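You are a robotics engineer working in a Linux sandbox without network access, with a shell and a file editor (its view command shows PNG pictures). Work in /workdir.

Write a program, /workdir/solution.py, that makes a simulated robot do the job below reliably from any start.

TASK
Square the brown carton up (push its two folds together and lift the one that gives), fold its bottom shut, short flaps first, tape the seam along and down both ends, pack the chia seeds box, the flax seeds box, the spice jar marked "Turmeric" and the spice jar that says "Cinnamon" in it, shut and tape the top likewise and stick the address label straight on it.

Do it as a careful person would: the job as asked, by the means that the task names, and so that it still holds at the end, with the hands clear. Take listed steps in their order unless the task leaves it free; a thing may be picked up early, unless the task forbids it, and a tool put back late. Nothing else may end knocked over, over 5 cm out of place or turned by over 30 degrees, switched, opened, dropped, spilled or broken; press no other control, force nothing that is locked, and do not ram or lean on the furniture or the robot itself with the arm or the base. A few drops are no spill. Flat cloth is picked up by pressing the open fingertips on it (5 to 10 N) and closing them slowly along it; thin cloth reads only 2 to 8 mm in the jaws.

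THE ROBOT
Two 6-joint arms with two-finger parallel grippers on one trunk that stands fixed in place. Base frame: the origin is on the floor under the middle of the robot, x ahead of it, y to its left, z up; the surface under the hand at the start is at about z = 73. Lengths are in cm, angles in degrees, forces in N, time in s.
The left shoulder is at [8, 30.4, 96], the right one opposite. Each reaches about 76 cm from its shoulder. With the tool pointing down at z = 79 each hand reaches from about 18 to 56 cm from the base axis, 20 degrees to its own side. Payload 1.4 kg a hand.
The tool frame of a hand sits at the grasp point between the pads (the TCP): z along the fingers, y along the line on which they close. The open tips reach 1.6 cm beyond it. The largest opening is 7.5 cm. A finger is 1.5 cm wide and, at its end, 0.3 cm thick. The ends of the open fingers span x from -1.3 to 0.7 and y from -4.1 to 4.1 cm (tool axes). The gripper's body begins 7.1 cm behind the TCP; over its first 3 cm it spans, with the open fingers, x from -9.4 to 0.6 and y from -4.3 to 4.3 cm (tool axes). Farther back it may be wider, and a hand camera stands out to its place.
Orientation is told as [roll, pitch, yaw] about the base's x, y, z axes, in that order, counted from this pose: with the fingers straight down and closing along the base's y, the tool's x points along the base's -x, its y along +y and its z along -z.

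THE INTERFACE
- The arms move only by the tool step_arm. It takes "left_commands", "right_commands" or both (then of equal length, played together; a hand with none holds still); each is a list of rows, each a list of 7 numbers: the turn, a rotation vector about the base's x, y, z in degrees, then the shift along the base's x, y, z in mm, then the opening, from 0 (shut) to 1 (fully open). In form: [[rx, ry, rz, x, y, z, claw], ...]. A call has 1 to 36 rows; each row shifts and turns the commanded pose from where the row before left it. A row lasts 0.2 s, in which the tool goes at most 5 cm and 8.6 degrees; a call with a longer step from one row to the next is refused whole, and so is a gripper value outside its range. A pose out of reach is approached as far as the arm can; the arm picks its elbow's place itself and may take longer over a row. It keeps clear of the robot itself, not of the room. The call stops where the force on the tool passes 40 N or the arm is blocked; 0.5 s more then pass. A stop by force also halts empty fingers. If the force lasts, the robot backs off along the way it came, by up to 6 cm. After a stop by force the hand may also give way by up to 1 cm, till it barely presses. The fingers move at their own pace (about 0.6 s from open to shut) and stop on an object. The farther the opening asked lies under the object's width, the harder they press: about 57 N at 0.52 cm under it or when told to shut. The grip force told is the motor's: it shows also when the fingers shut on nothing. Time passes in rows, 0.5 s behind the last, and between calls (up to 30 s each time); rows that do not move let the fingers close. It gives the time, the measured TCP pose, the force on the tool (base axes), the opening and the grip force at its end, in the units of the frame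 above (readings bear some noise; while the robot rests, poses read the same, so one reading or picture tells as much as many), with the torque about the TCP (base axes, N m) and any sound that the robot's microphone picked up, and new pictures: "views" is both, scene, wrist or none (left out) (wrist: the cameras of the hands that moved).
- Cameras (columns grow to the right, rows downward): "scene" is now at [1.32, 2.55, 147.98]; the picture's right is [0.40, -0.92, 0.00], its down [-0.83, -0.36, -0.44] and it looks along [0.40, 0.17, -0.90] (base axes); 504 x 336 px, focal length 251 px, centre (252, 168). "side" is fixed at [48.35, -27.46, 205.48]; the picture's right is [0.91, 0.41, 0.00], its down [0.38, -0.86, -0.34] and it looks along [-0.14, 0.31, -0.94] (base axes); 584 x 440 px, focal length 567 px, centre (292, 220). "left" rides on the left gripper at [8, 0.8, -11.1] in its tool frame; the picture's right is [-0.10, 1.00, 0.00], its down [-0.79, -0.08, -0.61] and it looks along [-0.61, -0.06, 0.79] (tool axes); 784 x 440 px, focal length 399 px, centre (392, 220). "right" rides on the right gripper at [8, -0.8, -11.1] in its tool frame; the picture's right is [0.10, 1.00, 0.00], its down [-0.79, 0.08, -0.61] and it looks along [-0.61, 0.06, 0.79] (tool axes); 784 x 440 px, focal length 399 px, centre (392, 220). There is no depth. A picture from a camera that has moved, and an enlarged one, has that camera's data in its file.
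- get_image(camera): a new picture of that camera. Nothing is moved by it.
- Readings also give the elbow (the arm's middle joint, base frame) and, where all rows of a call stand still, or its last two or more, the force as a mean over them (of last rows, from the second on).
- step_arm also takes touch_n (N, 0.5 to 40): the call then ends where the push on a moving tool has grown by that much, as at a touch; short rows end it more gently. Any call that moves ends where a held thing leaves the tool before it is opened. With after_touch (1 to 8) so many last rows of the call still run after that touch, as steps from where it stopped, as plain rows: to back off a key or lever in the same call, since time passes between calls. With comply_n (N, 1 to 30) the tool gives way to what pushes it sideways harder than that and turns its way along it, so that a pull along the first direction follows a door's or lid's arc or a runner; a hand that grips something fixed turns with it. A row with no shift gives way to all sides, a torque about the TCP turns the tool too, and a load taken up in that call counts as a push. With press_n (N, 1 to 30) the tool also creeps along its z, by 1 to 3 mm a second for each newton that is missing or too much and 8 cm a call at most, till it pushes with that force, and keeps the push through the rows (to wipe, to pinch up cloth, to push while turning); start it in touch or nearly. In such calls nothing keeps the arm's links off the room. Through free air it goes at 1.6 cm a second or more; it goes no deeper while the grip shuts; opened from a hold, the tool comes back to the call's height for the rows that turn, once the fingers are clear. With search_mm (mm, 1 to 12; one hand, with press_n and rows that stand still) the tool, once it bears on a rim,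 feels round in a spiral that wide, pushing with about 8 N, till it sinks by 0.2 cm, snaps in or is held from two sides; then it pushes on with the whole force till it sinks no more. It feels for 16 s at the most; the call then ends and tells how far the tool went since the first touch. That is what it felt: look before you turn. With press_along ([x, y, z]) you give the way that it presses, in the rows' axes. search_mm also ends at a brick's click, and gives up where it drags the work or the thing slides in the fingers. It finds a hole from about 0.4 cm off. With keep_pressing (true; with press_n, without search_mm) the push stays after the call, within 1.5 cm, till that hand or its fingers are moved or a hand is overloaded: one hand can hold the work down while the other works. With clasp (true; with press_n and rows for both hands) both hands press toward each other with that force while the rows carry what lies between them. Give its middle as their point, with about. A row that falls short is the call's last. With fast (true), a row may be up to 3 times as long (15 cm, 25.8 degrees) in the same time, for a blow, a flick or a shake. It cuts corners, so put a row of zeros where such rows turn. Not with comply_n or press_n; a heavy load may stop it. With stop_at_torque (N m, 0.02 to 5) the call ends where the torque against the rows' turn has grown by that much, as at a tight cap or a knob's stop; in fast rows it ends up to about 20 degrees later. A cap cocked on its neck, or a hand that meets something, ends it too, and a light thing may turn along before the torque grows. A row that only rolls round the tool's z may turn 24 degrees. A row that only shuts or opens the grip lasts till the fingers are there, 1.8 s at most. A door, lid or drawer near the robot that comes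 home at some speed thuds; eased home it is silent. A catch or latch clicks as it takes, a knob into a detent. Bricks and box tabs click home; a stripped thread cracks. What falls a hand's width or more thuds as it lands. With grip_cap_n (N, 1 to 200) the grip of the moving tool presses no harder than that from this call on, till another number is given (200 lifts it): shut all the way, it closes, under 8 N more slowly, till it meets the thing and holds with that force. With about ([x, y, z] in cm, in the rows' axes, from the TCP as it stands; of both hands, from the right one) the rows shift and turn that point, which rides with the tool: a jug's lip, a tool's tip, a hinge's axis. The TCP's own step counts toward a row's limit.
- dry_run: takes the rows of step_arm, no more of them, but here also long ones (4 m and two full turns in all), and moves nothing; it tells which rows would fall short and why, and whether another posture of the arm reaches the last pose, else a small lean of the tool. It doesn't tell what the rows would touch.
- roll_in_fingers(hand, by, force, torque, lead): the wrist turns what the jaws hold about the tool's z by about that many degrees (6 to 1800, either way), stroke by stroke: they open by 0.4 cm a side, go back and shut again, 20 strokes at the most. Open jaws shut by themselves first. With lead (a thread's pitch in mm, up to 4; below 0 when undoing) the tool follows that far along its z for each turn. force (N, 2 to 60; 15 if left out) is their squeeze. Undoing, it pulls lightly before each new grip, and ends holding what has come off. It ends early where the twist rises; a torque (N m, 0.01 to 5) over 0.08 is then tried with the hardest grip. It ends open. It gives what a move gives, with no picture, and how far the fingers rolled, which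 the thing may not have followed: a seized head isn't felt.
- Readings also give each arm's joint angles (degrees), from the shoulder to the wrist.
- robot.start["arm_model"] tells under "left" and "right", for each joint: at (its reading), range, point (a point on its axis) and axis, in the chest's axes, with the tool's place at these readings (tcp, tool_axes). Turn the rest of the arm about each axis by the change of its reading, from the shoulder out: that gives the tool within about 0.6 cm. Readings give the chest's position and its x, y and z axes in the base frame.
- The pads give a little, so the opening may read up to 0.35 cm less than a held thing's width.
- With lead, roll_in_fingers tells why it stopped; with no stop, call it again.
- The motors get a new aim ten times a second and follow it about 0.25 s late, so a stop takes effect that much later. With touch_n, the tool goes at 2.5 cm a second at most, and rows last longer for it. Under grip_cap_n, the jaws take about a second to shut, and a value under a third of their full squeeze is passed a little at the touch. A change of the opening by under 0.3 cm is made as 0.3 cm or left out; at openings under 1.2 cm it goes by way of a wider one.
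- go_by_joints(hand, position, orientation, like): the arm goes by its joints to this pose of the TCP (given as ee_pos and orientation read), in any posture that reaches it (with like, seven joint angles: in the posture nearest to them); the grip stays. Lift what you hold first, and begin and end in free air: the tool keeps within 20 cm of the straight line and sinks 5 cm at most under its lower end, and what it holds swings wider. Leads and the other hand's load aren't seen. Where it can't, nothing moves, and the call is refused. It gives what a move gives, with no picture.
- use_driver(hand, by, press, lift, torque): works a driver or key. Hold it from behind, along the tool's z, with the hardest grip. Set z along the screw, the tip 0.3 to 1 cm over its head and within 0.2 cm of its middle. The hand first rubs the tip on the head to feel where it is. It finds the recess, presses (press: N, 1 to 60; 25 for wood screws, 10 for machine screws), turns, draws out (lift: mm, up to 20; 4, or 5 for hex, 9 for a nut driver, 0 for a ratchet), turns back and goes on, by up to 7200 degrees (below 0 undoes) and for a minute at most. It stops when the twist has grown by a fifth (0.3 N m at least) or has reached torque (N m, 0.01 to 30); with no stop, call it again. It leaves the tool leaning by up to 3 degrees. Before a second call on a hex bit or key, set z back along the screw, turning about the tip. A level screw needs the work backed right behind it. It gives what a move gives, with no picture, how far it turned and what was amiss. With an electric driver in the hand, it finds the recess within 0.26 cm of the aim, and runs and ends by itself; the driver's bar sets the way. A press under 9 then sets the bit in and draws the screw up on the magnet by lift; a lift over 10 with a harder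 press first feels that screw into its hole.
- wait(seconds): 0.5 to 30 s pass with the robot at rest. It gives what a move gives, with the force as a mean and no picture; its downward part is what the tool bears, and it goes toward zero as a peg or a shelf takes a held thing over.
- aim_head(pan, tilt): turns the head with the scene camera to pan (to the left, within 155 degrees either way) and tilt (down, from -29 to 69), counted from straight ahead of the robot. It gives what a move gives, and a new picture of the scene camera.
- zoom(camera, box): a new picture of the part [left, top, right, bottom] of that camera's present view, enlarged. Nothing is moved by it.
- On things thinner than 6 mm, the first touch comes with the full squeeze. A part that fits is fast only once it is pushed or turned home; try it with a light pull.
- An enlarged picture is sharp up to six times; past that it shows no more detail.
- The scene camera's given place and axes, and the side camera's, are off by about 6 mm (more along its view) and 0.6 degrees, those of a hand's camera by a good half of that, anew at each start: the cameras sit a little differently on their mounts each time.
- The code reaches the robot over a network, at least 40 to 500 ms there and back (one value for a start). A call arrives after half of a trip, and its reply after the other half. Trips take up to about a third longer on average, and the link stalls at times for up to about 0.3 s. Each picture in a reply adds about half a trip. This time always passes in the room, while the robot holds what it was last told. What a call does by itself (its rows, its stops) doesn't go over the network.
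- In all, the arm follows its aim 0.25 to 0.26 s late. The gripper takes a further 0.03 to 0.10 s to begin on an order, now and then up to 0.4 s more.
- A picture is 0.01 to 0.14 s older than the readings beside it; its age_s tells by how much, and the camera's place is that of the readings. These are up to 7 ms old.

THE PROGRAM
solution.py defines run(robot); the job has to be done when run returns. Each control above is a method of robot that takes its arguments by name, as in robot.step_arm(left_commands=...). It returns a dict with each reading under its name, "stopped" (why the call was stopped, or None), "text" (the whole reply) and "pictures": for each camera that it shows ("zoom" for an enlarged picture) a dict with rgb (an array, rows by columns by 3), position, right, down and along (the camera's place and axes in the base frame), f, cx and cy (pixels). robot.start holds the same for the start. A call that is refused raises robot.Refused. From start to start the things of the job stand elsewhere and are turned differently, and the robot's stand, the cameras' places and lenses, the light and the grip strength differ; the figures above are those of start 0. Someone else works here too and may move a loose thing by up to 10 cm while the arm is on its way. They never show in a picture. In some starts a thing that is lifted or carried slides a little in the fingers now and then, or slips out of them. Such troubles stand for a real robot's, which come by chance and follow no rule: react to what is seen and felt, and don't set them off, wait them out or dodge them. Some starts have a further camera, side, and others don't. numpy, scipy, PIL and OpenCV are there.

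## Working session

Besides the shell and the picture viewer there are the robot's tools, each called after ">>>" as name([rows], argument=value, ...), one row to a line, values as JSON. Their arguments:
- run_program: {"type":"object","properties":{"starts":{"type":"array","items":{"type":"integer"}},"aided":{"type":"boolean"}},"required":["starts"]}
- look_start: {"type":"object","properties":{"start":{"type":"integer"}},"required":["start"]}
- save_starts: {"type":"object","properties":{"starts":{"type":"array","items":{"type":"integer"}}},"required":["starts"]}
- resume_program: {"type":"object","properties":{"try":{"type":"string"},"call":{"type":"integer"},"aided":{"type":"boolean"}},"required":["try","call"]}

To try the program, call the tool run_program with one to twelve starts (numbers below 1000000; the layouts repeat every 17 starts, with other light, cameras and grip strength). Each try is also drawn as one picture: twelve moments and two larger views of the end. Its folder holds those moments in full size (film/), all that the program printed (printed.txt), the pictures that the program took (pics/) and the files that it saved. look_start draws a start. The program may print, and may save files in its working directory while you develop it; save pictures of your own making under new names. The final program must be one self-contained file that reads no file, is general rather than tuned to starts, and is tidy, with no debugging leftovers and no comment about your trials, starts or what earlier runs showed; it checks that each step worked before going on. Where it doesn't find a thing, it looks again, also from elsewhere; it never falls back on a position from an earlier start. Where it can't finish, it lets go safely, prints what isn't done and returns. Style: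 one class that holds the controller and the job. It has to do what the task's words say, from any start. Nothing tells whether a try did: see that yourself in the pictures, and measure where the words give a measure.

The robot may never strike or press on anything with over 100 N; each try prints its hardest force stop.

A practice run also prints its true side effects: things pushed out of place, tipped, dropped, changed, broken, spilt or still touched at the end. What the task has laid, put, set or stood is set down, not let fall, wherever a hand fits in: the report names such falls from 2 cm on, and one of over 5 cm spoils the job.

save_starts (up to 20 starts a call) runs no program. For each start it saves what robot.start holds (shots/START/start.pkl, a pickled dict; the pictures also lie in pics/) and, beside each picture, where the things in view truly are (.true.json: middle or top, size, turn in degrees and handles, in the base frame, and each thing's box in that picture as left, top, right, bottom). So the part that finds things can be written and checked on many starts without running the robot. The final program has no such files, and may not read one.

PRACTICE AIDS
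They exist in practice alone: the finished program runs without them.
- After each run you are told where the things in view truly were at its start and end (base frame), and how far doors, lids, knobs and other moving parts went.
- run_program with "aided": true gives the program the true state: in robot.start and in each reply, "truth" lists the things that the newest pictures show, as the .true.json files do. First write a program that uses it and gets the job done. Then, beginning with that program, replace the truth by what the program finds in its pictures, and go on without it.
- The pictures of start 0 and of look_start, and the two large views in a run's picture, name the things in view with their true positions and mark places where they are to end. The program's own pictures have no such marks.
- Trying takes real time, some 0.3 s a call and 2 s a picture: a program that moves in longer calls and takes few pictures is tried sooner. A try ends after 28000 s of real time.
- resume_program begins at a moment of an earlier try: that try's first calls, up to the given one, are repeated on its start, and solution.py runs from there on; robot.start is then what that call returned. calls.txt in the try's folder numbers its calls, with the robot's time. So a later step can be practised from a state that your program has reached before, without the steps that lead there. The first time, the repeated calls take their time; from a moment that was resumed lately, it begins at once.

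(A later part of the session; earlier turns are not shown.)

```bash
cd /workdir && cat src/g_open.py src/h_carry.py
```

```text
    # ------------------------------------------------------------ squaring the carton up

    def floor_room(self, places, points):
        """How far points of something flat stay from trays and card, at each of its places (x, y, yaw)."""
        points = apply(standing(*np.moveaxis(places, -1, 0), TABLE + .5), points)
        return np.min([box_distance(points, (frame, half + 99 * Z)).min(-1)
                       for frame, half in self.solids['trays'] + self.solids['card']], 0)

    def align_carton(self):
        """Drags the flat carton to where there is room to open it, with its bottom flaps towards the robot."""
        u, v = grid(np.linspace(-1, 1, 11), np.linspace(-1, 1, 9))
        rim = np.column_stack([u * (LENGTH + WIDTH) / 2, v * (HEIGHT / 2 + FLAP), 0 * u])[np.maximum(abs(u), abs(v)) == 1]
        fingers = np.array([((LENGTH + WIDTH) / 2 + 2, side * 4.2, 0) for side in (1, -1)])

        def awkwardness(places):
            x, y, yaw = places.T
            room = self.floor_room(places, np.vstack([rim, fingers]))
            return (abs(x - 50) / 2 + abs(y + 20) / 8 + abs(wrap(yaw + 90)) / 8 + np.interp(room, (-9, .2, 1.5), (30, 1, 0))
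                    + 2 * np.maximum(self.table_edge + 12.8 - x, 0))

        places = np.column_stack(grid(np.arange(44, 55, 1.), np.arange(-32, -5, .5), np.arange(-98, -81, 4.)))
        goal = places[awkwardness(places).argmin()]
        for attempt in range(6):
            frame = self.carton['frame']
            here = np.r_[apply(frame, WIDTH / 2 * X)[:2], goal[2] + wrap(yaw_of(frame) - goal[2])]
            if np.diff(awkwardness(np.array([goal, here]))) < 1.6 + .5 * attempt:
                return
            share = np.linspace(0, 1, 13)[:, None]
            bends = np.column_stack(grid(np.arange(-6, 7, 1.5), np.arange(-6, 7, 1.5), [-20, 0, 20]))[:, None]
            ways = here + (goal - here) * share + bends * np.sin(np.pi * share)**.5
            room = np.minimum(self.floor_room(ways[:, 1:-1], rim), 1.5).mean(1)
            way = ways[np.argmax(room - np.linalg.norm(bends[:, 0] * (1, 1, .2), axis=1) / 40)]
            self.drag_carton(way[:max(2, np.cumprod(abs(way[:, 2] - here[2]) < 70).sum())])
            self.park()
            self.find_flat_carton(self.overview())
        raise Trouble('could not lay the carton straight')

    def drag_carton(self, places):
        """Slides the flat carton's middle through places (x, y, yaw) under a fingertip of each hand."""
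        places = np.concatenate([places[:1], places, places[-1:]])
        frames = standing(*places[:, :2].T, places[:, 2] - places[[0, -1], 2].mean(), TABLE + 2 * BOARD)
        roll, lean, slant = grid(np.arange(0, 360, 45), [15, 30], [0, .25, .5])
        ways, other = {}, ()
        for hand, side in SIDE.items():
            tips = apply(frames, 9.5 * side * Y)
            tips[[0, -1], 2] += 4
            grips = tool(np.column_stack([slant, -side * sin(lean), -cos(lean)]), X, np.zeros(3)) @ turn(Z, roll)
            ways[hand] = self.choose('drag the carton', hand, shift(tips) @ grips[:, None], self.obstacles(['carton', 'table']),
                                     (lean - 15) / 40 + slant, opening=0, other=other)
            other = self.along(hand, ways[hand], 0)
        for hand, way in ways.items():
            self.travel(hand, way[0], 0, hold=0)
        self.confirm_carton()
        pushes = {}
        for hand, way in ways.items():
            heading = np.gradient(way[1:-1, :3, 3], axis=0)
            heading /= np.linalg.norm(heading, axis=1, keepdims=True) + .1
            pushes[hand] = [way[1], pushing(way[1], -5 * Z),
                            *(pushing(frame, 1.5 * ahead - 5 * Z) for frame, ahead in zip(way[2:-1], heading[1:])),
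                            pushing(way[-2], -5 * Z), way[-2], way[-1]]
        self.follow(pushes, step=1.3)
        self.carton = lying_carton(*apply(standing(*places[-1]), -WIDTH / 2 * X)[:2], places[-1, 2], 2)

    def fold_tip(self, carton, angle):
        """Where fingertips touch the lying carton's right wall, just under its upper fold, at a skew."""
        below = np.interp(angle, (36, 110), (.25, 1.5))
        return apply(carton['frame'], (LENGTH / 2 + .8 + WIDTH * cos(angle), WIDTH * (sin(angle) - .5) - BOARD - below, 0))

    def pin_poses(self, tips, leans):
        """Rows of poses in which the left fingertips come down on the lying carton's lowest flap from the robot's side."""
        e, up, near = self.carton['frame'][:3, :3].T
        slant, lean = grid([-.2, -.05, .1, .25, .4], leans)
        along = np.outer(slant, e) - np.outer(sin(lean), near) - np.outer(cos(lean), up)
        return tool(along[:, None], -e, np.array(tips)), abs(slant - .25) + abs(lean - leans[0]) / 15

    def fold_poses(self, tips):
        """Rows of poses in which the open right fingers push the lying carton's fold."""
        e, up, near = self.carton['frame'][:3, :3].T
        slant = np.array([-.3, -.15, .05, .2, .35])
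        return tool((np.outer(slant, e) - up)[:, None], -e, np.array(tips)), 2 * abs(slant - .05)

    def start_opening(self):
        """Holds the left fold's lower layer and pushes the right fold towards it, lifting it as it gives."""
        e, up, near = self.carton['frame'][:3, :3].T
        strip = apply(self.carton['frame'], (0, -WIDTH / 2 - BOARD, HEIGHT / 2 + FLAP))
        angles = (2, 6, 10, 15, 20, 28, 35, 42)
        tips = [self.fold_tip(self.carton, angle) for angle in angles]
        behind = tips[0] + .7 * e - .1 * up
        around = self.obstacles(['carton', 'table', 'trays'])
        ways, cost = self.pin_poses([strip + 4 * up, strip], [18])
        above, pin = self.choose('hold the flat carton', 'left', ways, around, cost, opening=0, other=())
        ways, cost = self.fold_poses([behind + 5 * up, behind, *tips, self.fold_tip(self.carton, 20) + 2 * e])
        way = self.choose('push the fold', 'right', ways, around, cost, opening=FULL_OPENING, other=self.along('left', pin, 0))
        self.travel('right', way[0], FULL_OPENING, hold=0)
        self.travel('left', above, 0, hold=0)
        self.confirm_carton()
        pin = self.pin_strip(pin, near)
        self.move('right', way[1], step=1, hold=2)
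        self.move('right', *(pushing(frame, -6 * e) for frame in way[2:-1]), step=.5, hold=8)
        self.move('right', pushing(way[-3], -3 * e), way[-1], shift(5 * up) @ way[-1], step=1)
        self.move('left', pin, shift(2 * near + 2 * up) @ pin, step=1)
        self.carton['skew'] = 18

    def pin_strip(self, edge, outwards):
        """Steps the left fingertips off the upper layer on to the narrow strip of the lower one that stands out."""
        levels = []
        for offset in np.r_[-1.2, np.arange(-.45, 1.2, .14)]:
            frame = shift(offset * outwards) @ edge
            self.move('left', shift(1.8 * Z) @ frame, frame, step=.5)
            levels.append(self.fingertip('left')[2])
            self.note('probe', offset, (self.fingertip('left') - apply(edge, TIP * Z)) @ outwards, levels[-1] - TABLE)
            if levels[-1] < levels[0] - .25:
                self.move('left', pushing(shift(.2 * Z) @ frame, -12 * Z), hold=2)
                self.note('pinned', (self.fingertip('left') - apply(edge, TIP * Z)) @ outwards, self.fingertip('left')[2] - TABLE)
                return shift(.2 * Z) @ frame
            self.move('left', shift(1.8 * Z) @ frame, step=1, hold=0)
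        raise Trouble('did not feel the edge of the flat carton')

    def overbend(self):
        """Pushes the half open carton well past square, as its creases spring back."""
        carton = self.carton
        e, up, near = carton['frame'][:3, :3].T
        goods = [solid for name in THINGS for solid in self.solids[name]]
        for slide in np.arange(np.clip(carton['frame'][1, 3] + 16, 0, 5), 9, .5):
            bent = carton_panels(dict(carton, frame=shift(slide * e) @ carton['frame'], skew=135))
            points = np.concatenate([np.linspace(*edge, 15) for edge in outline(bent.values())[0]])
            if min(box_distance(points, solid).min() for solid in goods) > 1.2:
                break
        angles = np.linspace(carton['skew'], 134, 12)
        slides = np.interp(angles, (max(60, angles[0]), 115), (0, slide))[:, None] * e
        spot = apply(carton['frame'], (1, -WIDTH / 2, HEIGHT / 2 + FLAP - .9))
        around = self.obstacles(['carton', 'table', 'trays'])
        ways, cost = self.pin_poses([spot + 3.5 * near + 2.5 * up, spot + up, *(spot + slides)], [40, 36, 32])
        pin = self.choose('hold the carton down', 'left', ways, around, cost, opening=0, other=())
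        tips = [self.fold_tip(carton, angle) for angle in angles] + slides
        back = [self.fold_tip(carton, angle) + slides[-1] for angle in (115, 100, 85, 70)]
        ways, cost = self.fold_poses([tips[0] + 2.5 * e + 4 * up, tips[0] + 2.5 * e, *tips, *back, back[-1] + 5 * up])
        way = self.choose('push the fold', 'right', ways, around, cost, opening=FULL_OPENING, other=self.along('left', pin[-1], 0))
        self.travel('left', pin[0], 0, hold=0)
        self.travel('right', way[0], FULL_OPENING, hold=0)
        self.confirm_carton()
        self.follow({'left': [pin[1], pin[2], pushing(pin[2], -12 * up)], 'right': [way[1]] * 3}, step=1)
        drag = 3.5 * np.minimum(np.linalg.norm(np.diff(slides, axis=0, prepend=0), axis=1) * 3, 1)
        pushes = [(cos(angle) * up * (angle > 90) - sin(angle) * e) * np.interp(angle, (100, 134), (3, 5.5)) for angle in angles]
        self.follow({'left': [pushing(frame, pull * e - 12 * up) for frame, pull in zip(pin[2:], drag)],
                     'right': [pushing(frame, push) for frame, push in zip(way[2:-5], pushes)]}, step=1)
        self.call('wait', seconds=12)
        self.move('right', *way[-5:], step=1.5)
        self.move('left', pin[-1], shift(slides[-1]) @ pin[0], step=1)
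        self.carton = dict(carton, frame=shift(slides[-1]) @ carton['frame'], skew=88)

    def square_up(self):
        """Opens the flat carton to a square tube that lies on its front wall."""
        for _ in range(9):
            if self.carton['skew'] < 9:
                self.align_carton()
                self.start_opening()
            else:
                self.overbend()
            self.measure_lying_carton()
            if self.carton['skew'] > 86:
                return
        if self.carton['skew'] < 78:
            raise Trouble('could not square the carton up')

    def measure_lying_carton(self):
        """Measures the lying carton, however far it has opened."""
        expected, fits = self.carton, []
        for skew in expected['skew'], 2, 20, 45, 70, 90:
            self.carton = dict(expected, skew=skew)
            fits.append((self.measure_carton(skew=8), self.carton))
            if fits[-1][0] > .3:
                break
        quality, self.carton = max(fits, key=lambda fit: fit[0])
        return quality

    # ------------------------------------------------------------ moving the carton between two fingertips

    def carry_carton(self, frames, axle, squeeze=6., bias=0.):
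        """Takes the carton through poses with a fingertip on each end wall, so that it is free to swing about them.

        axle is their middle in the carton's frame; bias sets them off in opposite senses to keep an open tube square.
        """
        frames = np.concatenate([frames[:1], frames[:1], frames, frames[-1:], frames[-1:]])
        gaps = np.r_[3.5, 2.2, np.full(len(frames) - 4, .25), 2.2, 3.5]
        lifts = np.r_[4, np.zeros(len(frames) - 2), 4]
        panels = moving_panels([dict(self.carton, frame=frame) for frame in frames])
        obstacles = self.obstacles(['carton']) + list(panels.values())
        yaws = np.unwrap(yaw_of(frames), period=360)
        lean, slant, roll, lag = grid([25, 38, 50, 62], [-.2, .15, .5], np.arange(0, 360, 30), [0, .4])
        ways, other = {}, ()
        for hand in ('left', 'right'):
            end = -SIDE[hand]
            points = axle + np.outer(end * (LENGTH / 2 + BOARD + gaps), X) + end * bias * Y
            tips = (frames[:, :3, :3] @ points[..., None])[..., 0] + frames[:, :3, 3] + np.outer(lifts, Z)
            along = np.column_stack([-end * sin(lean), slant, -cos(lean)])
            grips = tool(along, -Y, np.zeros(3)) @ turn(Z, roll)
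            headings = yaws - np.outer(lag, yaws - yaws[np.abs(wrap(yaws + 90)).argmin()])
            cost = abs(lean - 38) / 40 + abs(slant - .15) + abs(sin(roll)) / 3 + lag / 2
            ways[hand] = self.choose('take hold of the carton', hand, shift(tips) @ turn(Z, headings) @ grips[:, None],
                                     obstacles, cost, opening=0, tips=6, other=other)
            other = self.along(hand, ways[hand], 0)
        for hand, way in ways.items():
            self.travel(hand, way[0], 0, hold=0)
        self.confirm_carton()
        pushes = {hand: [pushing(pose, SIDE[hand] * squeeze * frame[:3, 0]) for pose, frame in zip(way[2:-2], frames[2:-2])]
                  for hand, way in ways.items()}
        self.follow({hand: way[1:3] for hand, way in ways.items()}, step=.8)
        self.follow({hand: way[:1] for hand, way in pushes.items()}, hold=2)
        self.follow(pushes, step=1.2, hold=2)
        self.carton = dict(self.carton, frame=frames[-1])
        self.follow({hand: way[-3:] for hand, way in ways.items()}, step=1)

    def resting(self, frame, x, y):
        """The carton's pose, moved so that it rests on the table with its middle over x, y."""
        points = np.concatenate([corners(panel) for panel in carton_panels(dict(self.carton, frame=frame)).values()])
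        return shift((x - frame[0, 3], y - frame[1, 3], TABLE - points[:, 2].min())) @ frame

    def tumble_carton(self, place, **options):
        """Tips the carton a quarter turn away from the robot and sets it down at a place (x, y).

        Its ends change their names, so that the upper flaps are those that point at the robot.
        """
        start = self.carton['frame']
        panels = np.concatenate([corners(panel) for panel in carton_panels(self.carton).values()])
        ahead = np.cross(Z, start[:3, 0])
        reach, height = ((panels - start[:3, 3]) @ ahead).max(), start[2, 3] - TABLE
        level = turn(Z, wrap(-90 - yaw_of(start))) @ start
        x, y = place
        pivots = [min(start[0, 3] + reach, 55)] * 6 + [x - height] * 5
        tilts = [0, 10, 20, 30, 40, 50, 50, 60, 70, 80, 90]
        frames = [shift(-.3 * Z * (tilt > 0)) @ self.resting(turn(Y, tilt) @ level, pivot - reach * cos(tilt) + height * sin(tilt), y)
                  for pivot, tilt in zip(pivots, tilts)]
        frames = [start, shift(.5 * Z) @ start, shift(.5 * Z) @ frames[0], *frames[1:6],
                  shift(1.8 * Z) @ frames[5], shift(1.8 * Z) @ frames[6], *frames[6:]]
        self.carry_carton(np.array(frames), -3.5 * ahead @ start[:3, :3], **options)
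        opposite = [FAR, RIGHT, NEAR, LEFT]
        self.carton = {'frame': shift(.3 * Z) @ frames[-1] @ turn(X, 180), 'skew': 90,
                       'upper': self.carton['lower'][opposite], 'lower': self.carton['upper'][opposite]}

    # ------------------------------------------------------------ holding the carton by a flap

    def flap_grips(self, hand, wall, states, gap, aside=0., brush=0.):
        """Rows of poses that take an upper flap between the fingers, go with it through states and leave it.

        The hand comes in so far aside of the flap's first place, and may brush other flaps by so much.
        Returns the rows, their rating and where they grip.
        """
        place, depth, lean, side = grid(np.arange(-7, 7.1, 1.75), [3.7, 4.5, 5.2], np.arange(-75, 76, 7.5), [1, -1])
        along = np.outer(sin(lean), X) - np.outer(cos(lean), Z)
        middle = np.column_stack([place, np.full(len(place), -BOARD / 2), depth])
        grips = tool(along, np.cross(np.outer(side, Y), along), middle + TIP * along)
        flap = box(np.eye(4), (-LENGTH / 2, -BOARD, -HEIGHT), (LENGTH / 2, 0, FLAP))
        free = (box_distance(apply(grips, HAND_BALLS[:, :3]), flap) - HAND_BALLS[:, 3]).min(1) > .4
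        backs = np.arange(3, 14, .5)
        drawn = apply(grips[:, None] @ shift(-backs[:, None] * Z), FINGER_BALLS[:, :2] @ np.array([X, Z]))
        back = backs[((box_distance(drawn, flap) - FINGER_BALLS[:, 2]).min(-1) < 1).sum(1).clip(0, len(backs) - 1)]
        states = [states[0], states[0], *states, states[-1], states[-1]]
        flaps = np.array([flap_frame(state, wall, state['upper'][wall]) for state in states])
        flaps[:2] = flaps[:2] @ shift(aside * Y)
        ways = flaps @ grips[free, None]
        ways[:, [0, -1]] = ways[:, [0, -1]] @ shift(-back[free, None, None] * Z)
        panels = [panel for name, panel in moving_panels(states).items() if name != ('upper', wall)]
        openings = np.r_[gap, gap, np.full(len(states) - 4, BOARD), 2, 2]
        rating = self.rate(hand, ways, self.obstacles(['carton']), opening=openings, tips=4)
        hopeful = rating > -.2
        rating[hopeful] = np.minimum(rating[hopeful], self.rate(hand, ways[hopeful], panels, opening=openings, tips=4, other=()) + brush)
        return ways, rating, place[free], depth[free], lean[free]

    def take_flap(self, hand, way, gap):
        self.travel(hand, way[0], gap, hold=0)
        self.confirm_carton()
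        self.move(hand, way[1], step=1.2)
        self.move(hand, way[2], opening=0, step=.3, hold=5, grip_cap_n=25)
        if not .08 < self.width(hand) < .7:
            self.leave_flap(hand, way[1::-1], gap)
            raise Trouble('did not get hold of the flap')

    def leave_flap(self, hand, way, gap=2.):
        self.move(hand, way[-2], step=1, hold=0)
        self.grip(hand, gap, hold=2)
        self.move(hand, way[-1], step=1.5, hold=0)

    def stand_up(self, x, y, yaw):
        """Lifts the lying carton by its uppermost near flap and stands it on its far end."""
        start = self.carton['frame']
        wall = FAR if start[2, 1] > 0 else NEAR
        twist = wrap(yaw - yaw_of(start))
        share = np.linspace(0, 1, 10)
        middles = start[:2, 3] + np.outer(share**2, (x, y) - start[:2, 3])
        frames = [shift(1.5 * Z) @ self.resting(turn(Z, twist * t**2) @ turn(start[:3, 0], -90 * t) @ start, *middle)
                  for t, middle in zip(share, middles)]
        states = [dict(self.carton, frame=frame) for frame in (*frames[1:], shift(-1.7 * Z) @ frames[-1])]
        for bend in (10, 15, 20):
            bent = dict(self.carton, upper=self.carton['upper'] - bend * np.eye(4)[wall])
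            ways, rating, along, depth, _ = self.flap_grips('left', wall, [bent, *states], 3.4, 4.5 * sin(bend))
            if rating.max() > .3:
                break
        way = ways[self.best('stand the carton up', rating, abs(along) / 20 + depth / 5)]
        self.take_flap('left', way, 3.4)
        self.move('left', *way[3:-2], step=1.5, hold=2)
        self.carton = dict(self.carton, frame=shift(.2 * Z) @ states[-1]['frame'])
        self.leave_flap('left', way)

    def free_place(self, x, y, yaw):
        """The place nearest to a wished one at which the carton stands clear of the trays and the table's edge."""
        u, v = grid(np.linspace(-1, 1, 7), np.linspace(-1, 1, 7))
        rim = np.column_stack([u * (LENGTH / 2 + BOARD), v * (WIDTH / 2 + BOARD), 0 * u])
        places = np.column_stack(grid(x + np.arange(-4, 12, .5), y + np.arange(-14, 10, .5), [yaw]))
        room = np.minimum(self.floor_room(places, rim), apply(standing(*places.T), rim)[..., 0].min(1) - self.table_edge)
        return places[np.argmin(np.linalg.norm(places[:, :2] - (x, y), axis=1) + 20 * np.maximum(2.2 - room, 0))]

    def place_carton(self, x, y, yaw):
        """Leads the standing carton to a place by one of its long flaps."""
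        for attempt in range(5):
            start = self.carton['frame']
            gap, twist = np.array([x, y, start[2, 3]]) - start[:3, 3], wrap(yaw - yaw_of(start), 180)
            if np.linalg.norm(gap) < 1.3 + .4 * attempt and abs(twist) < 5 + 1.5 * attempt:
                self.face_carton(yaw)
                return
            holds = []
            for share in 1, .6, .35:
                frames = [shift(t * gap) @ turn(Z, t * twist, start[:3, 3]) @ start for t in np.linspace(0, share, 6)]
                states = [dict(self.carton, frame=frame) for frame in frames]
                for hand, wall in itertools.product(SIDE, (NEAR, FAR)):
                    ways, rating, along, depth, _ = self.flap_grips(hand, wall, states, 2.6)
                    holds.append((np.minimum(rating, .6).max() + share / 3, hand, states, ways, rating, abs(along) / 20 + depth / 5))
                if max(hold[0] for hold in holds) > .6:
                    break
            _, hand, states, ways, rating, cost = max(holds, key=lambda hold: hold[0])
            way = ways[self.best('move the carton', rating, cost)]
            self.take_flap(hand, way, 2.6)
            self.move(hand, *shift(.3 * Z) @ way[3:-2], step=1, hold=2)
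            self.carton = states[-1]
            self.leave_flap(hand, way)
            self.check_carton(flaps=8 * (self.carton['upper'] > 10))
        raise Trouble('could not bring the carton to its place')

    def face_carton(self, yaw):
        """Names the standing carton's walls so that its yaw is near the given one."""
        carton = self.carton
        if abs(wrap(yaw_of(carton['frame']) - yaw)) > 90:
            middle = np.mean([frame[:3, 3] for frame in wall_frames(carton)], 0)
            self.carton = dict(carton, frame=turn(Z, 180, middle) @ carton['frame'],
                               upper=np.roll(carton['upper'], 2), lower=np.roll(carton['lower'], 2))
```

```bash
cd /workdir && cat src/i_fold.py src/j_gun.py src/j_tape.py
```

```text
    # ------------------------------------------------------------ folding the flaps

    def with_flaps(self, angles, *walls):
        """The carton's states with these upper flaps at each of the angles."""
        chosen = np.isin(range(4), walls)
        return [dict(self.carton, upper=np.where(chosen, angle, self.carton['upper'])) for angle in angles]

    def fold_short_flaps(self, limit):
        """Pushes both short flaps in at once, so that the pushes cancel, as far as the limit allows."""
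        first = self.carton['upper'][[RIGHT, LEFT]].min()
        pushed = np.linspace(first, limit, 10)
        angles = np.r_[first - 25, first - 25, pushed, np.linspace(limit, .55 * limit, 4)[1:], .55 * limit]
        lifts = np.r_[5, np.zeros(len(angles) - 2), 7]
        panels = moving_panels(self.with_flaps(np.maximum(angles, first), RIGHT, LEFT))
        lean, slant, roll = grid([20, 28, 35, 45], [-.1, .15, .35], [0, 30, -30, 60, -60, 90, -90, 180])
        ways, pushes, other = {}, {}, ()
        for hand, wall in ('left', LEFT), ('right', RIGHT):
            flaps = flap_frame(self.carton, wall, angles)
            inwards = wall_frames(self.carton)[wall][:3, 1]
            along = np.outer(sin(lean), inwards) - np.outer(cos(lean), Z) + np.outer(slant, self.carton['frame'][:3, 1])
            tips = apply(flaps, (0, -.7, 5.3)) + np.outer(lifts, Z)
            grips = tool(along, -inwards, np.zeros(3)) @ turn(Z, roll)
            ways[hand] = self.choose('fold the short flaps', hand, shift(tips) @ grips[:, None],
                                     self.obstacles(['carton']) + list(panels.values()),
                                     abs(lean - 35) / 40 + abs(slant - .15) + abs(sin(roll)) / 2, opening=0, tips=8, other=other)
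            other = self.along(hand, ways[hand], 0)
            forces = 4.5 * np.minimum((pushed - first) / 20, 1)[:, None] * flaps[2:12, :3, 1]
            pushes[hand] = [pushing(frame, force) for frame, force in zip(ways[hand][2:], forces)]
        for hand, way in ways.items():
            self.travel(hand, way[0], 0, hold=0)
        self.confirm_carton()
        self.follow({hand: way[1:2] for hand, way in ways.items()}, step=1.5)
        self.follow(pushes, step=.8)
        self.call('wait', seconds=8)
        self.follow({hand: way[12:] for hand, way in ways.items()}, step=1.5)
        self.carton, = self.with_flaps([.63 * limit], RIGHT, LEFT)

    def hold_short_flaps(self):
        """Presses both short flaps down with the open right fingers, on the near side of the seam. Returns the way out."""
        across, lean, side = grid([-1.6, -2.2, -2.8], [10, 16, 22, 28], [1, -1])
        grips = tool(np.outer(sin(lean), Y) - np.outer(cos(lean), Z), np.outer(side, Y), np.outer(across, Y))
        ways = carton_top(self.carton) @ shift(np.outer([9, 4, 2, -.6], Z)) @ grips[:, None]
        panels = carton_panels(self.with_flaps([120], RIGHT, LEFT)[0])
        way = self.choose('hold the short flaps', 'right', ways, self.obstacles(['carton']) + list(panels.values()),
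                          abs(across + 2.8) + abs(lean - 22) / 20, opening=FULL_OPENING, tips=2, other=())
        self.park('left')
        self.travel('right', way[0], FULL_OPENING, hold=0)
        self.move('right', way[1], way[2], pushing(way[3], -7 * Z), step=.8, hold=2)
        self.carton, = self.with_flaps([92], RIGHT, LEFT)
        return way[2::-1]

    def fold_long_flap(self, wall):
        """Takes a long flap by its left end and turns it down about its crease, on which the hand presses."""
        first = self.carton['upper'][wall]
        gap = 3.2 if first < 20 else 2.4
        states = [dict(state, upper=np.maximum(state['upper'], (-90, 105, -90, 105)))
                  for state in self.with_flaps(np.r_[np.linspace(first, 75, 6), 60, 45], wall)]
        ways, rating, along, depth, lean = self.flap_grips('left', wall, states, gap, brush=.3)
        rating = np.where((abs(along) > 5) & (along * lean < 0), rating, -1)
        way = ways[self.best('fold a long flap', rating, abs(abs(lean) - 62) / 60 + depth / 4 - abs(along) / 10)]
        self.take_flap('left', way, gap)
        crease = flap_frame(self.carton, wall, 0)
        at = apply(np.linalg.inv(way[2]) @ crease, apply(np.linalg.inv(crease), way[2][:3, 3])[0] * X)
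        turns = [pushing(frame, -down * Z, at, -torque * crease[:3, 0])
                 for frame, down, torque in zip(way[2:], [6] * 6 + [3, 0], [0] + [35] * 5 + [15, 0])]
        self.move('left', *turns[:6])
        self.call('wait', seconds=6)
        self.move('left', *turns[6:])
        self.carton, = self.with_flaps([42], wall)
        self.leave_flap('left', way)

    def shut_short_flaps(self):
        """Folds both short flaps until they stay bent in far enough for the long ones to go over them."""
        for _ in range(3):
            if self.carton['upper'][[RIGHT, LEFT]].min() > 48:
                return
            if abs(wrap(yaw_of(self.carton['frame']) + 87, 180)) > 22:
                self.place_carton(*self.free_place(*FOLDING_PLACE))
            self.face_carton(-90)
            self.fold_short_flaps(102)
            self.check_carton(flaps=(3, 12, 3, 12))
        raise Trouble('the short flaps do not stay in')

    def shut_long_flaps(self):
        """Turns the carton for taping and folds the long flaps over the short ones."""
        self.place_carton(*self.free_place(*TAPING_PLACE))
        for _ in range(5):
            upper = self.carton['upper']
            if upper[[NEAR, FAR]].min() > 25 and upper[[RIGHT, LEFT]].min() > 70:
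                return
            if upper[FAR] <= 25 or upper[[RIGHT, LEFT]].min() <= 70:
                way_out = self.hold_short_flaps()
                self.fold_long_flap(FAR)
                self.move('right', *way_out)
                self.check_carton(flaps=(3, 8, 12, 8))
            else:
                self.fold_long_flap(NEAR)
                self.check_carton(flaps=(12, 3, 5, 3))
        raise Trouble('the long flaps do not stay in')

    # ------------------------------------------------------------ the tape gun

    def look_for_gun(self):
        points = corners(slab(self.solids['trays'][1][0], (46, 46), 4))
        self.clear_view(np.concatenate([corners(solid) for solid in self.solids['tape gun']]))
        picture = self.look(points)
        self.take_tone_of_wood(picture)
        self.search(self.find_gun, picture, self.solids['trays'][1][0][:3, 3])

    def gun_ways(self, places, camera_side):
        """For places (x, y, yaw) of the lying gun and for several grips: poses over the handle and at it, and a rating."""
        lean, place = ([TAPING_LEAN], [-5.8]) if camera_side > 0 else grid([28, 40, 15, 0, -10], [-7.3])
        grips = gun_grip(camera_side, np.array(lean), np.array(place))
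        frames = standing(*np.transpose(places), GUN_LEVEL)[:, None] @ grips
        ways = shift([8 * Z, 3 * Z, 0 * Z]) @ frames[:, :, None]
        rating = self.rate('right', ways.reshape(-1, 3, 4, 4), self.obstacles(['tape gun']), opening=5, tips=4)
        return ways, rating.reshape(ways.shape[:2]), grips

    def take_gun(self, camera_side):
        """Takes the gun by its handle and lifts it, with the hand's camera towards its nose (1) or away (-1)."""
        place = self.things['tape gun']
        (ways,), (rating,), grips = self.gun_ways([place], camera_side)
        index = self.best('take the tape gun', rating)
        way = ways[index]
        self.travel('right', way[0], 5, hold=0)
        self.confirm('tape gun', self.solids['tape gun'], lambda change: gun_model(change @ standing(*place, GUN_LEVEL)))
        self.move('right', *way[1:], step=1, hold=2)
        self.grip('right', 0, hold=6, grip_cap_n=200)
        if not 1.6 < self.width('right') < 2.8:
            self.grip('right', 5)
            self.move('right', way[0])
            raise Trouble('did not get hold of the tape gun')
        grip = np.linalg.inv(standing(*place, GUN_LEVEL)) @ self.hand_pose('right')
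        grip[1, 3] = grips[index][1, 3]
        self.load['right'] = gun_load(grip)
        self.solids['tape gun'] = []
        self.move('right', way[1], way[0], step=1.2)

    def measure_gun(self):
        """Corrects how the gun sits in the hand, from the head's view of it. Returns how well it fits."""
        held, hand = self.load['right']['frame'], self.hand_pose('right')
        picture = self.look(np.concatenate([corners(solid) for solid in gun_solids(hand @ held)]))

        def changed(values):
            return shift(values[:3]) @ pose(spin(values[3:])) @ held

        guesses = [(0, 0, 0, 0, angle, 0) for angle in (0, -6, 6, -14, 14)]
        values, quality = fit_best([picture], lambda v: gun_model(hand @ changed(v)), guesses, (.5, .3, .3, 1.2, 4, 1.2), keep=2)
        self.note('gun', values, quality)
        self.load['right'] = gun_load(np.linalg.inv(changed(values)))
        return quality

    def lay_gun(self, place):
        """Lays the held gun down at a place (x, y, yaw)."""
        frame = standing(*place, GUN_LEVEL)
        down = frame @ np.linalg.inv(self.load['right']['frame'])
        self.travel('right', shift(6 * Z) @ down, hold=0)
        self.move('right', shift(1.5 * Z) @ down, shift(-.3 * Z) @ down, step=.7, hold=2)
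        self.load['right'] = None
        self.move('right', down)
        self.grip('right', 5)
        self.things['tape gun'], self.solids['tape gun'] = np.array(place), gun_solids(frame)
        self.move('right', shift(8 * Z) @ down, hold=0)

    def turn_gun_for_taping(self):
        """Turns the gun on its tray until the wrist can take it with its camera towards the nose."""
        x, y, yaw = self.things['tape gun']
        if self.gun_ways([(x, y, yaw)], 1)[1].max() > .3:
            return
        tray = self.solids['trays'][1][0]
        places = np.column_stack(grid(tray[0, 3] + np.array([-3, 0, 3]), tray[1, 3] + np.array([-2, 0]), np.arange(0, 70, 5)))
        rating = np.minimum(self.gun_ways(places, 1)[1].max(1), self.gun_ways(places, -1)[1].max(1))
        place = places[self.best('turn the tape gun', rating, np.linalg.norm((places - (x, y, yaw)) * (.05, .05, .01), axis=1))]
        self.take_gun(-1)
        self.lay_gun(place)
        self.look_for_gun()

    def fetch_gun(self):
        self.look_for_gun()
        if self.gun_home is None:
            self.gun_home = self.things['tape gun']
        self.turn_gun_for_taping()
        self.take_gun(1)

    def return_gun(self):
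        """Puts the gun back as it lay."""
        for _ in range(3):
            self.look_for_gun()
            apart = self.things['tape gun'] - self.gun_home
            if np.linalg.norm(apart[:2]) < 2 and abs(wrap(apart[2])) < 12:
                return
            self.take_gun(-1)
            self.lay_gun(self.gun_home)
        raise Trouble('the tape gun does not lie as it did')

    # ------------------------------------------------------------ taping

    def roller_way(self, path):
        """Waypoints for the gun. A row has the roller's place along the seam and over it, the tilt and the push."""
        along, over, tilt, push_along, push_up = np.array(path, float).T
        top, held = carton_top(self.carton), self.load['right']['frame']
        frames = (top @ shift(np.outer(along, X) + np.outer(over, Z)) @ turn(Y, tilt) @ pose(np.column_stack([-Z, X, -Y]))
                  @ shift(-ROLLER) @ np.linalg.inv(held))
        pushes = np.outer(push_along, top[:3, 0]) + np.outer(push_up, Z)
        return [pushing(frame, push, apply(held, ROLLER)) for frame, push in zip(frames, pushes)]

    def roller_place(self):
        """Where the roller is along the seam, across it and over it."""
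        return apply(np.linalg.inv(carton_top(self.carton)) @ self.hand_pose('right') @ self.load['right']['frame'], ROLLER)

    def gun_sweep(self, way):
        """The balls that the right arm and the gun pass through on a way."""
        centres, radii = self.along('right', np.array([frame for frame, _ in way]))
        return centres.reshape(-1, 3), np.tile(radii, len(way))

    def hold_long_flaps(self, other):
        """Presses both long flaps shut with the left fingers near the seam's left end. Returns their pose."""
        angles, openings = np.array([45, 60, 75, 90]), [7.5, 7.5, 6.8, 4.9, 3.8, 3.4]
        heights = np.r_[9, 6, 4.6 * cos(angles) + .1]
        lean, side = grid([35, 45, 55], [1, -1])
        grips = tool(np.outer(sin(lean), X) - np.outer(cos(lean), Z), -np.outer(side, X), np.zeros(3))
        aside = 3.2 * (sin(self.carton['upper'][NEAR]) - sin(self.carton['upper'][FAR]))
        tips = np.column_stack([np.full(6, -5), aside * np.array([1, 1, 1, .5, 0, 0]), heights])
        way = self.choose('hold the long flaps', 'left', carton_top(self.carton) @ shift(tips) @ grips[:, None],
                          self.obstacles(['carton']), abs(lean - 45) / 20, opening=np.array(openings), other=other)
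        self.travel('left', way[0], FULL_OPENING, hold=0)
        self.move('left', way[1], step=1.2)
        for frame, angle, opening in zip(way[2:], angles, openings[2:]):
            self.move('left', pushing(frame, -16 * sin(angle) * Z), opening=opening)
        self.carton, = self.with_flaps([90], NEAR, FAR)
        return way[-1]

    def hold_edge(self, other):
        """Moves the left fingertips from the seam to the far edge of the carton's top, and presses there. Returns their pose."""
        place, lean, heading, roll = grid([-6, -2, 2, 6], [30, 45, 58], [-90, -65, -40, -15, 10], [0, 45, -45, 90, -90, 180])
        ahead = np.column_stack([cos(heading), sin(heading), 0 * heading])
        grips = tool(ahead * sin(lean)[:, None] - np.outer(cos(lean), Z), -ahead, np.outer(place, X) + (WIDTH / 2 - .9) * Y)
        ways = carton_top(self.carton) @ shift([(0, 0, 3.5), (0, 0, .3)]) @ (grips @ turn(Z, roll))[:, None]
        above, down = self.choose('steady the carton', 'left', ways, self.obstacles(), abs(lean - 30) / 40 + abs(place) / 15
                                  + abs(sin(roll)) / 5, opening=0, tips=4, other=other)
        seam = self.aim['left'][0]
        self.move('left', seam, shift(3.5 * Z) @ seam)
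        self.travel('left', above, 0, hold=0)
        self.move('left', down, pushing(down, -16 * Z), step=1)
        return down

    def roll_tape(self, path, backing=None, **options):
        """Leads the roller along a path, against the left hand's hold if given."""
        ways = {'right': self.roller_way(path)}
        if backing is not None:
            along = carton_top(self.carton)[:3, 0]
            ways['left'] = [pushing(backing, -16 * Z - .7 * row[3] * along) for row in path]
        self.heard = ''
        self.follow(ways, **{'step': .6, 'hold': 2, **options})
        self.note('roll', self.roller_place(), self.heard.replace('heard:', '')[:24])
        if np.linalg.norm(self.roller_place()[::2] - path[-1][:2]) > 2.8:
            raise Trouble('the roller got stuck')

    def cross_edge(self, wall, backing):
        """Takes the roller from the right end wall, which it has felt at a place along the seam, on to the top."""
        on, clear = ROLLER_RADIUS, max(wall, ROLLER_END) + .7
        self.roll_tape([(wall, -.4, 5, 0, 0), (clear, -.4, 5, 0, 0)], backing, step=.8)
        for inside in wall - 2.7, wall - 4:
            self.roll_tape([(clear, 2, 5, 0, 0), (inside, 2, 5, 0, 0), (inside, on - .7, 5, 0, 0)], step=.8)
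            if self.roller_place()[0] < wall - 2:
                break
        self.roll_tape([(inside - 1, on, 5, 0, -6)])
        if self.roller_place()[2] < .1:
            raise Trouble('the roller slipped off the edge')

    def tape_seam(self):
        """Runs tape up the right end wall, along the seam and down the left end wall, and cuts it there."""
        end, on, low = ROLLER_END, ROLLER_RADIUS, -5.3
        up = [(end + 2, low, 5, 0, 0), (end, low, 5, 0, 0), (end, low, 5, -5, 0), (end, -.4, 5, -5, 0)]
        over = [(end + .7, 2, 5, 0, 0), (end - 3, on, 5, 0, -6), (1, on, 0, 0, -6)]
        along = [(-4, on, -20, 0, -6), (-7, on, -45, 0, -6), (-8.3, on, -58, 0, -5)]
        down = [(-8.5, 1.3, -58, 0, 0), (-end - .5, 1.3, -58, 0, 0), (-end - .6, -1.2, -58, 0, 0),
                (-end, -1.2, -58, 0, 0), (-end, -1.2, -58, 5, 0), (-end, low, -58, 5, 0)]
        cut = [(-end, low, tilt, 5, 0) for tilt in (-38, -31, -24, -17)]
        self.travel('right', self.roller_way([(end + 5.5, -3, 5, 0, 0)])[0][0], hold=3)
        self.measure_gun()
        backing = self.hold_long_flaps(self.gun_sweep(self.roller_way(up + over)))
        self.roll_tape(up[:1], step=1.5)
        self.roll_tape(up[1:3], backing, hold=3)
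        self.roll_tape(up[3:], backing)
        self.cross_edge(self.roller_place()[0], backing)
        self.roll_tape(over[-1:])
        backing = self.hold_edge(self.gun_sweep(self.roller_way(over[-1:] + along + down + cut[:1])))
        self.roll_tape(along, backing)
        self.roll_tape(down[:3], backing)
        self.roll_tape(down[3:5], backing, hold=3)
        self.roll_tape(down[5:], backing)
        for row in cut:
            self.roll_tape([row], backing)
            if 'snap' in self.heard:
                break
        self.roll_tape([(*row[:3], 0, 0), (-end - 3, low + 1, row[2], 0, 0), (-end - 3, 4, row[2], 0, 0)], backing, step=1.5, hold=0)
        self.move('left', backing, shift(4 * Z) @ backing, hold=0)
        self.park('left')

    def taped_share(self):
        """How much of the seam, and of the end wall's upper part that the head sees, shows the colour of tape."""
        top = carton_top(self.carton)
        self.clear_view(corners(slab(top, (LENGTH + 2, WIDTH), 0)))
        picture = self.look(corners(box(top, (-12, -8, -6), (12, 8, 0))), 4)

        def blueness(points):
            return tones(sample(picture['rgb'], project(picture, apply(top, points))[None])[0])[:, 1]

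        def strip(across):
            return blueness(np.column_stack(grid(np.linspace(-8, 8, 17), across, [-.3])))

        def tail(across):
            return blueness(np.column_stack(grid([-LENGTH / 2 - BOARD], across, np.linspace(-1.2, -3.6, 5))))

        self.note('tape', np.array([np.median(part(across)) for part in (strip, tail) for across in ([-.8, .8], [-5, 5])]))
        return [np.mean(part([-.8, .8]) < np.median(part([-5, 5])) - .3) for part in (strip, tail)]

    def tape_shut(self):
        """Tapes the seam, lays the gun down and looks whether the tape holds the flaps."""
        self.place_carton(*self.free_place(*TAPING_PLACE))
        self.fetch_gun()
        self.tape_seam()
        self.lay_gun(self.things['tape gun'])
        self.check_carton(*self.with_flaps([42], NEAR, FAR), skew=0, flaps=(6, 0, 6, 0))
        shares = self.taped_share()
        self.note('taped', np.array(shares))
        if min(shares) < .7 or self.carton['upper'][[NEAR, FAR]].min() < 78:
            raise Trouble('the tape does not hold the seam')
        self.carton['upper'] = np.full(4, 90.)
```

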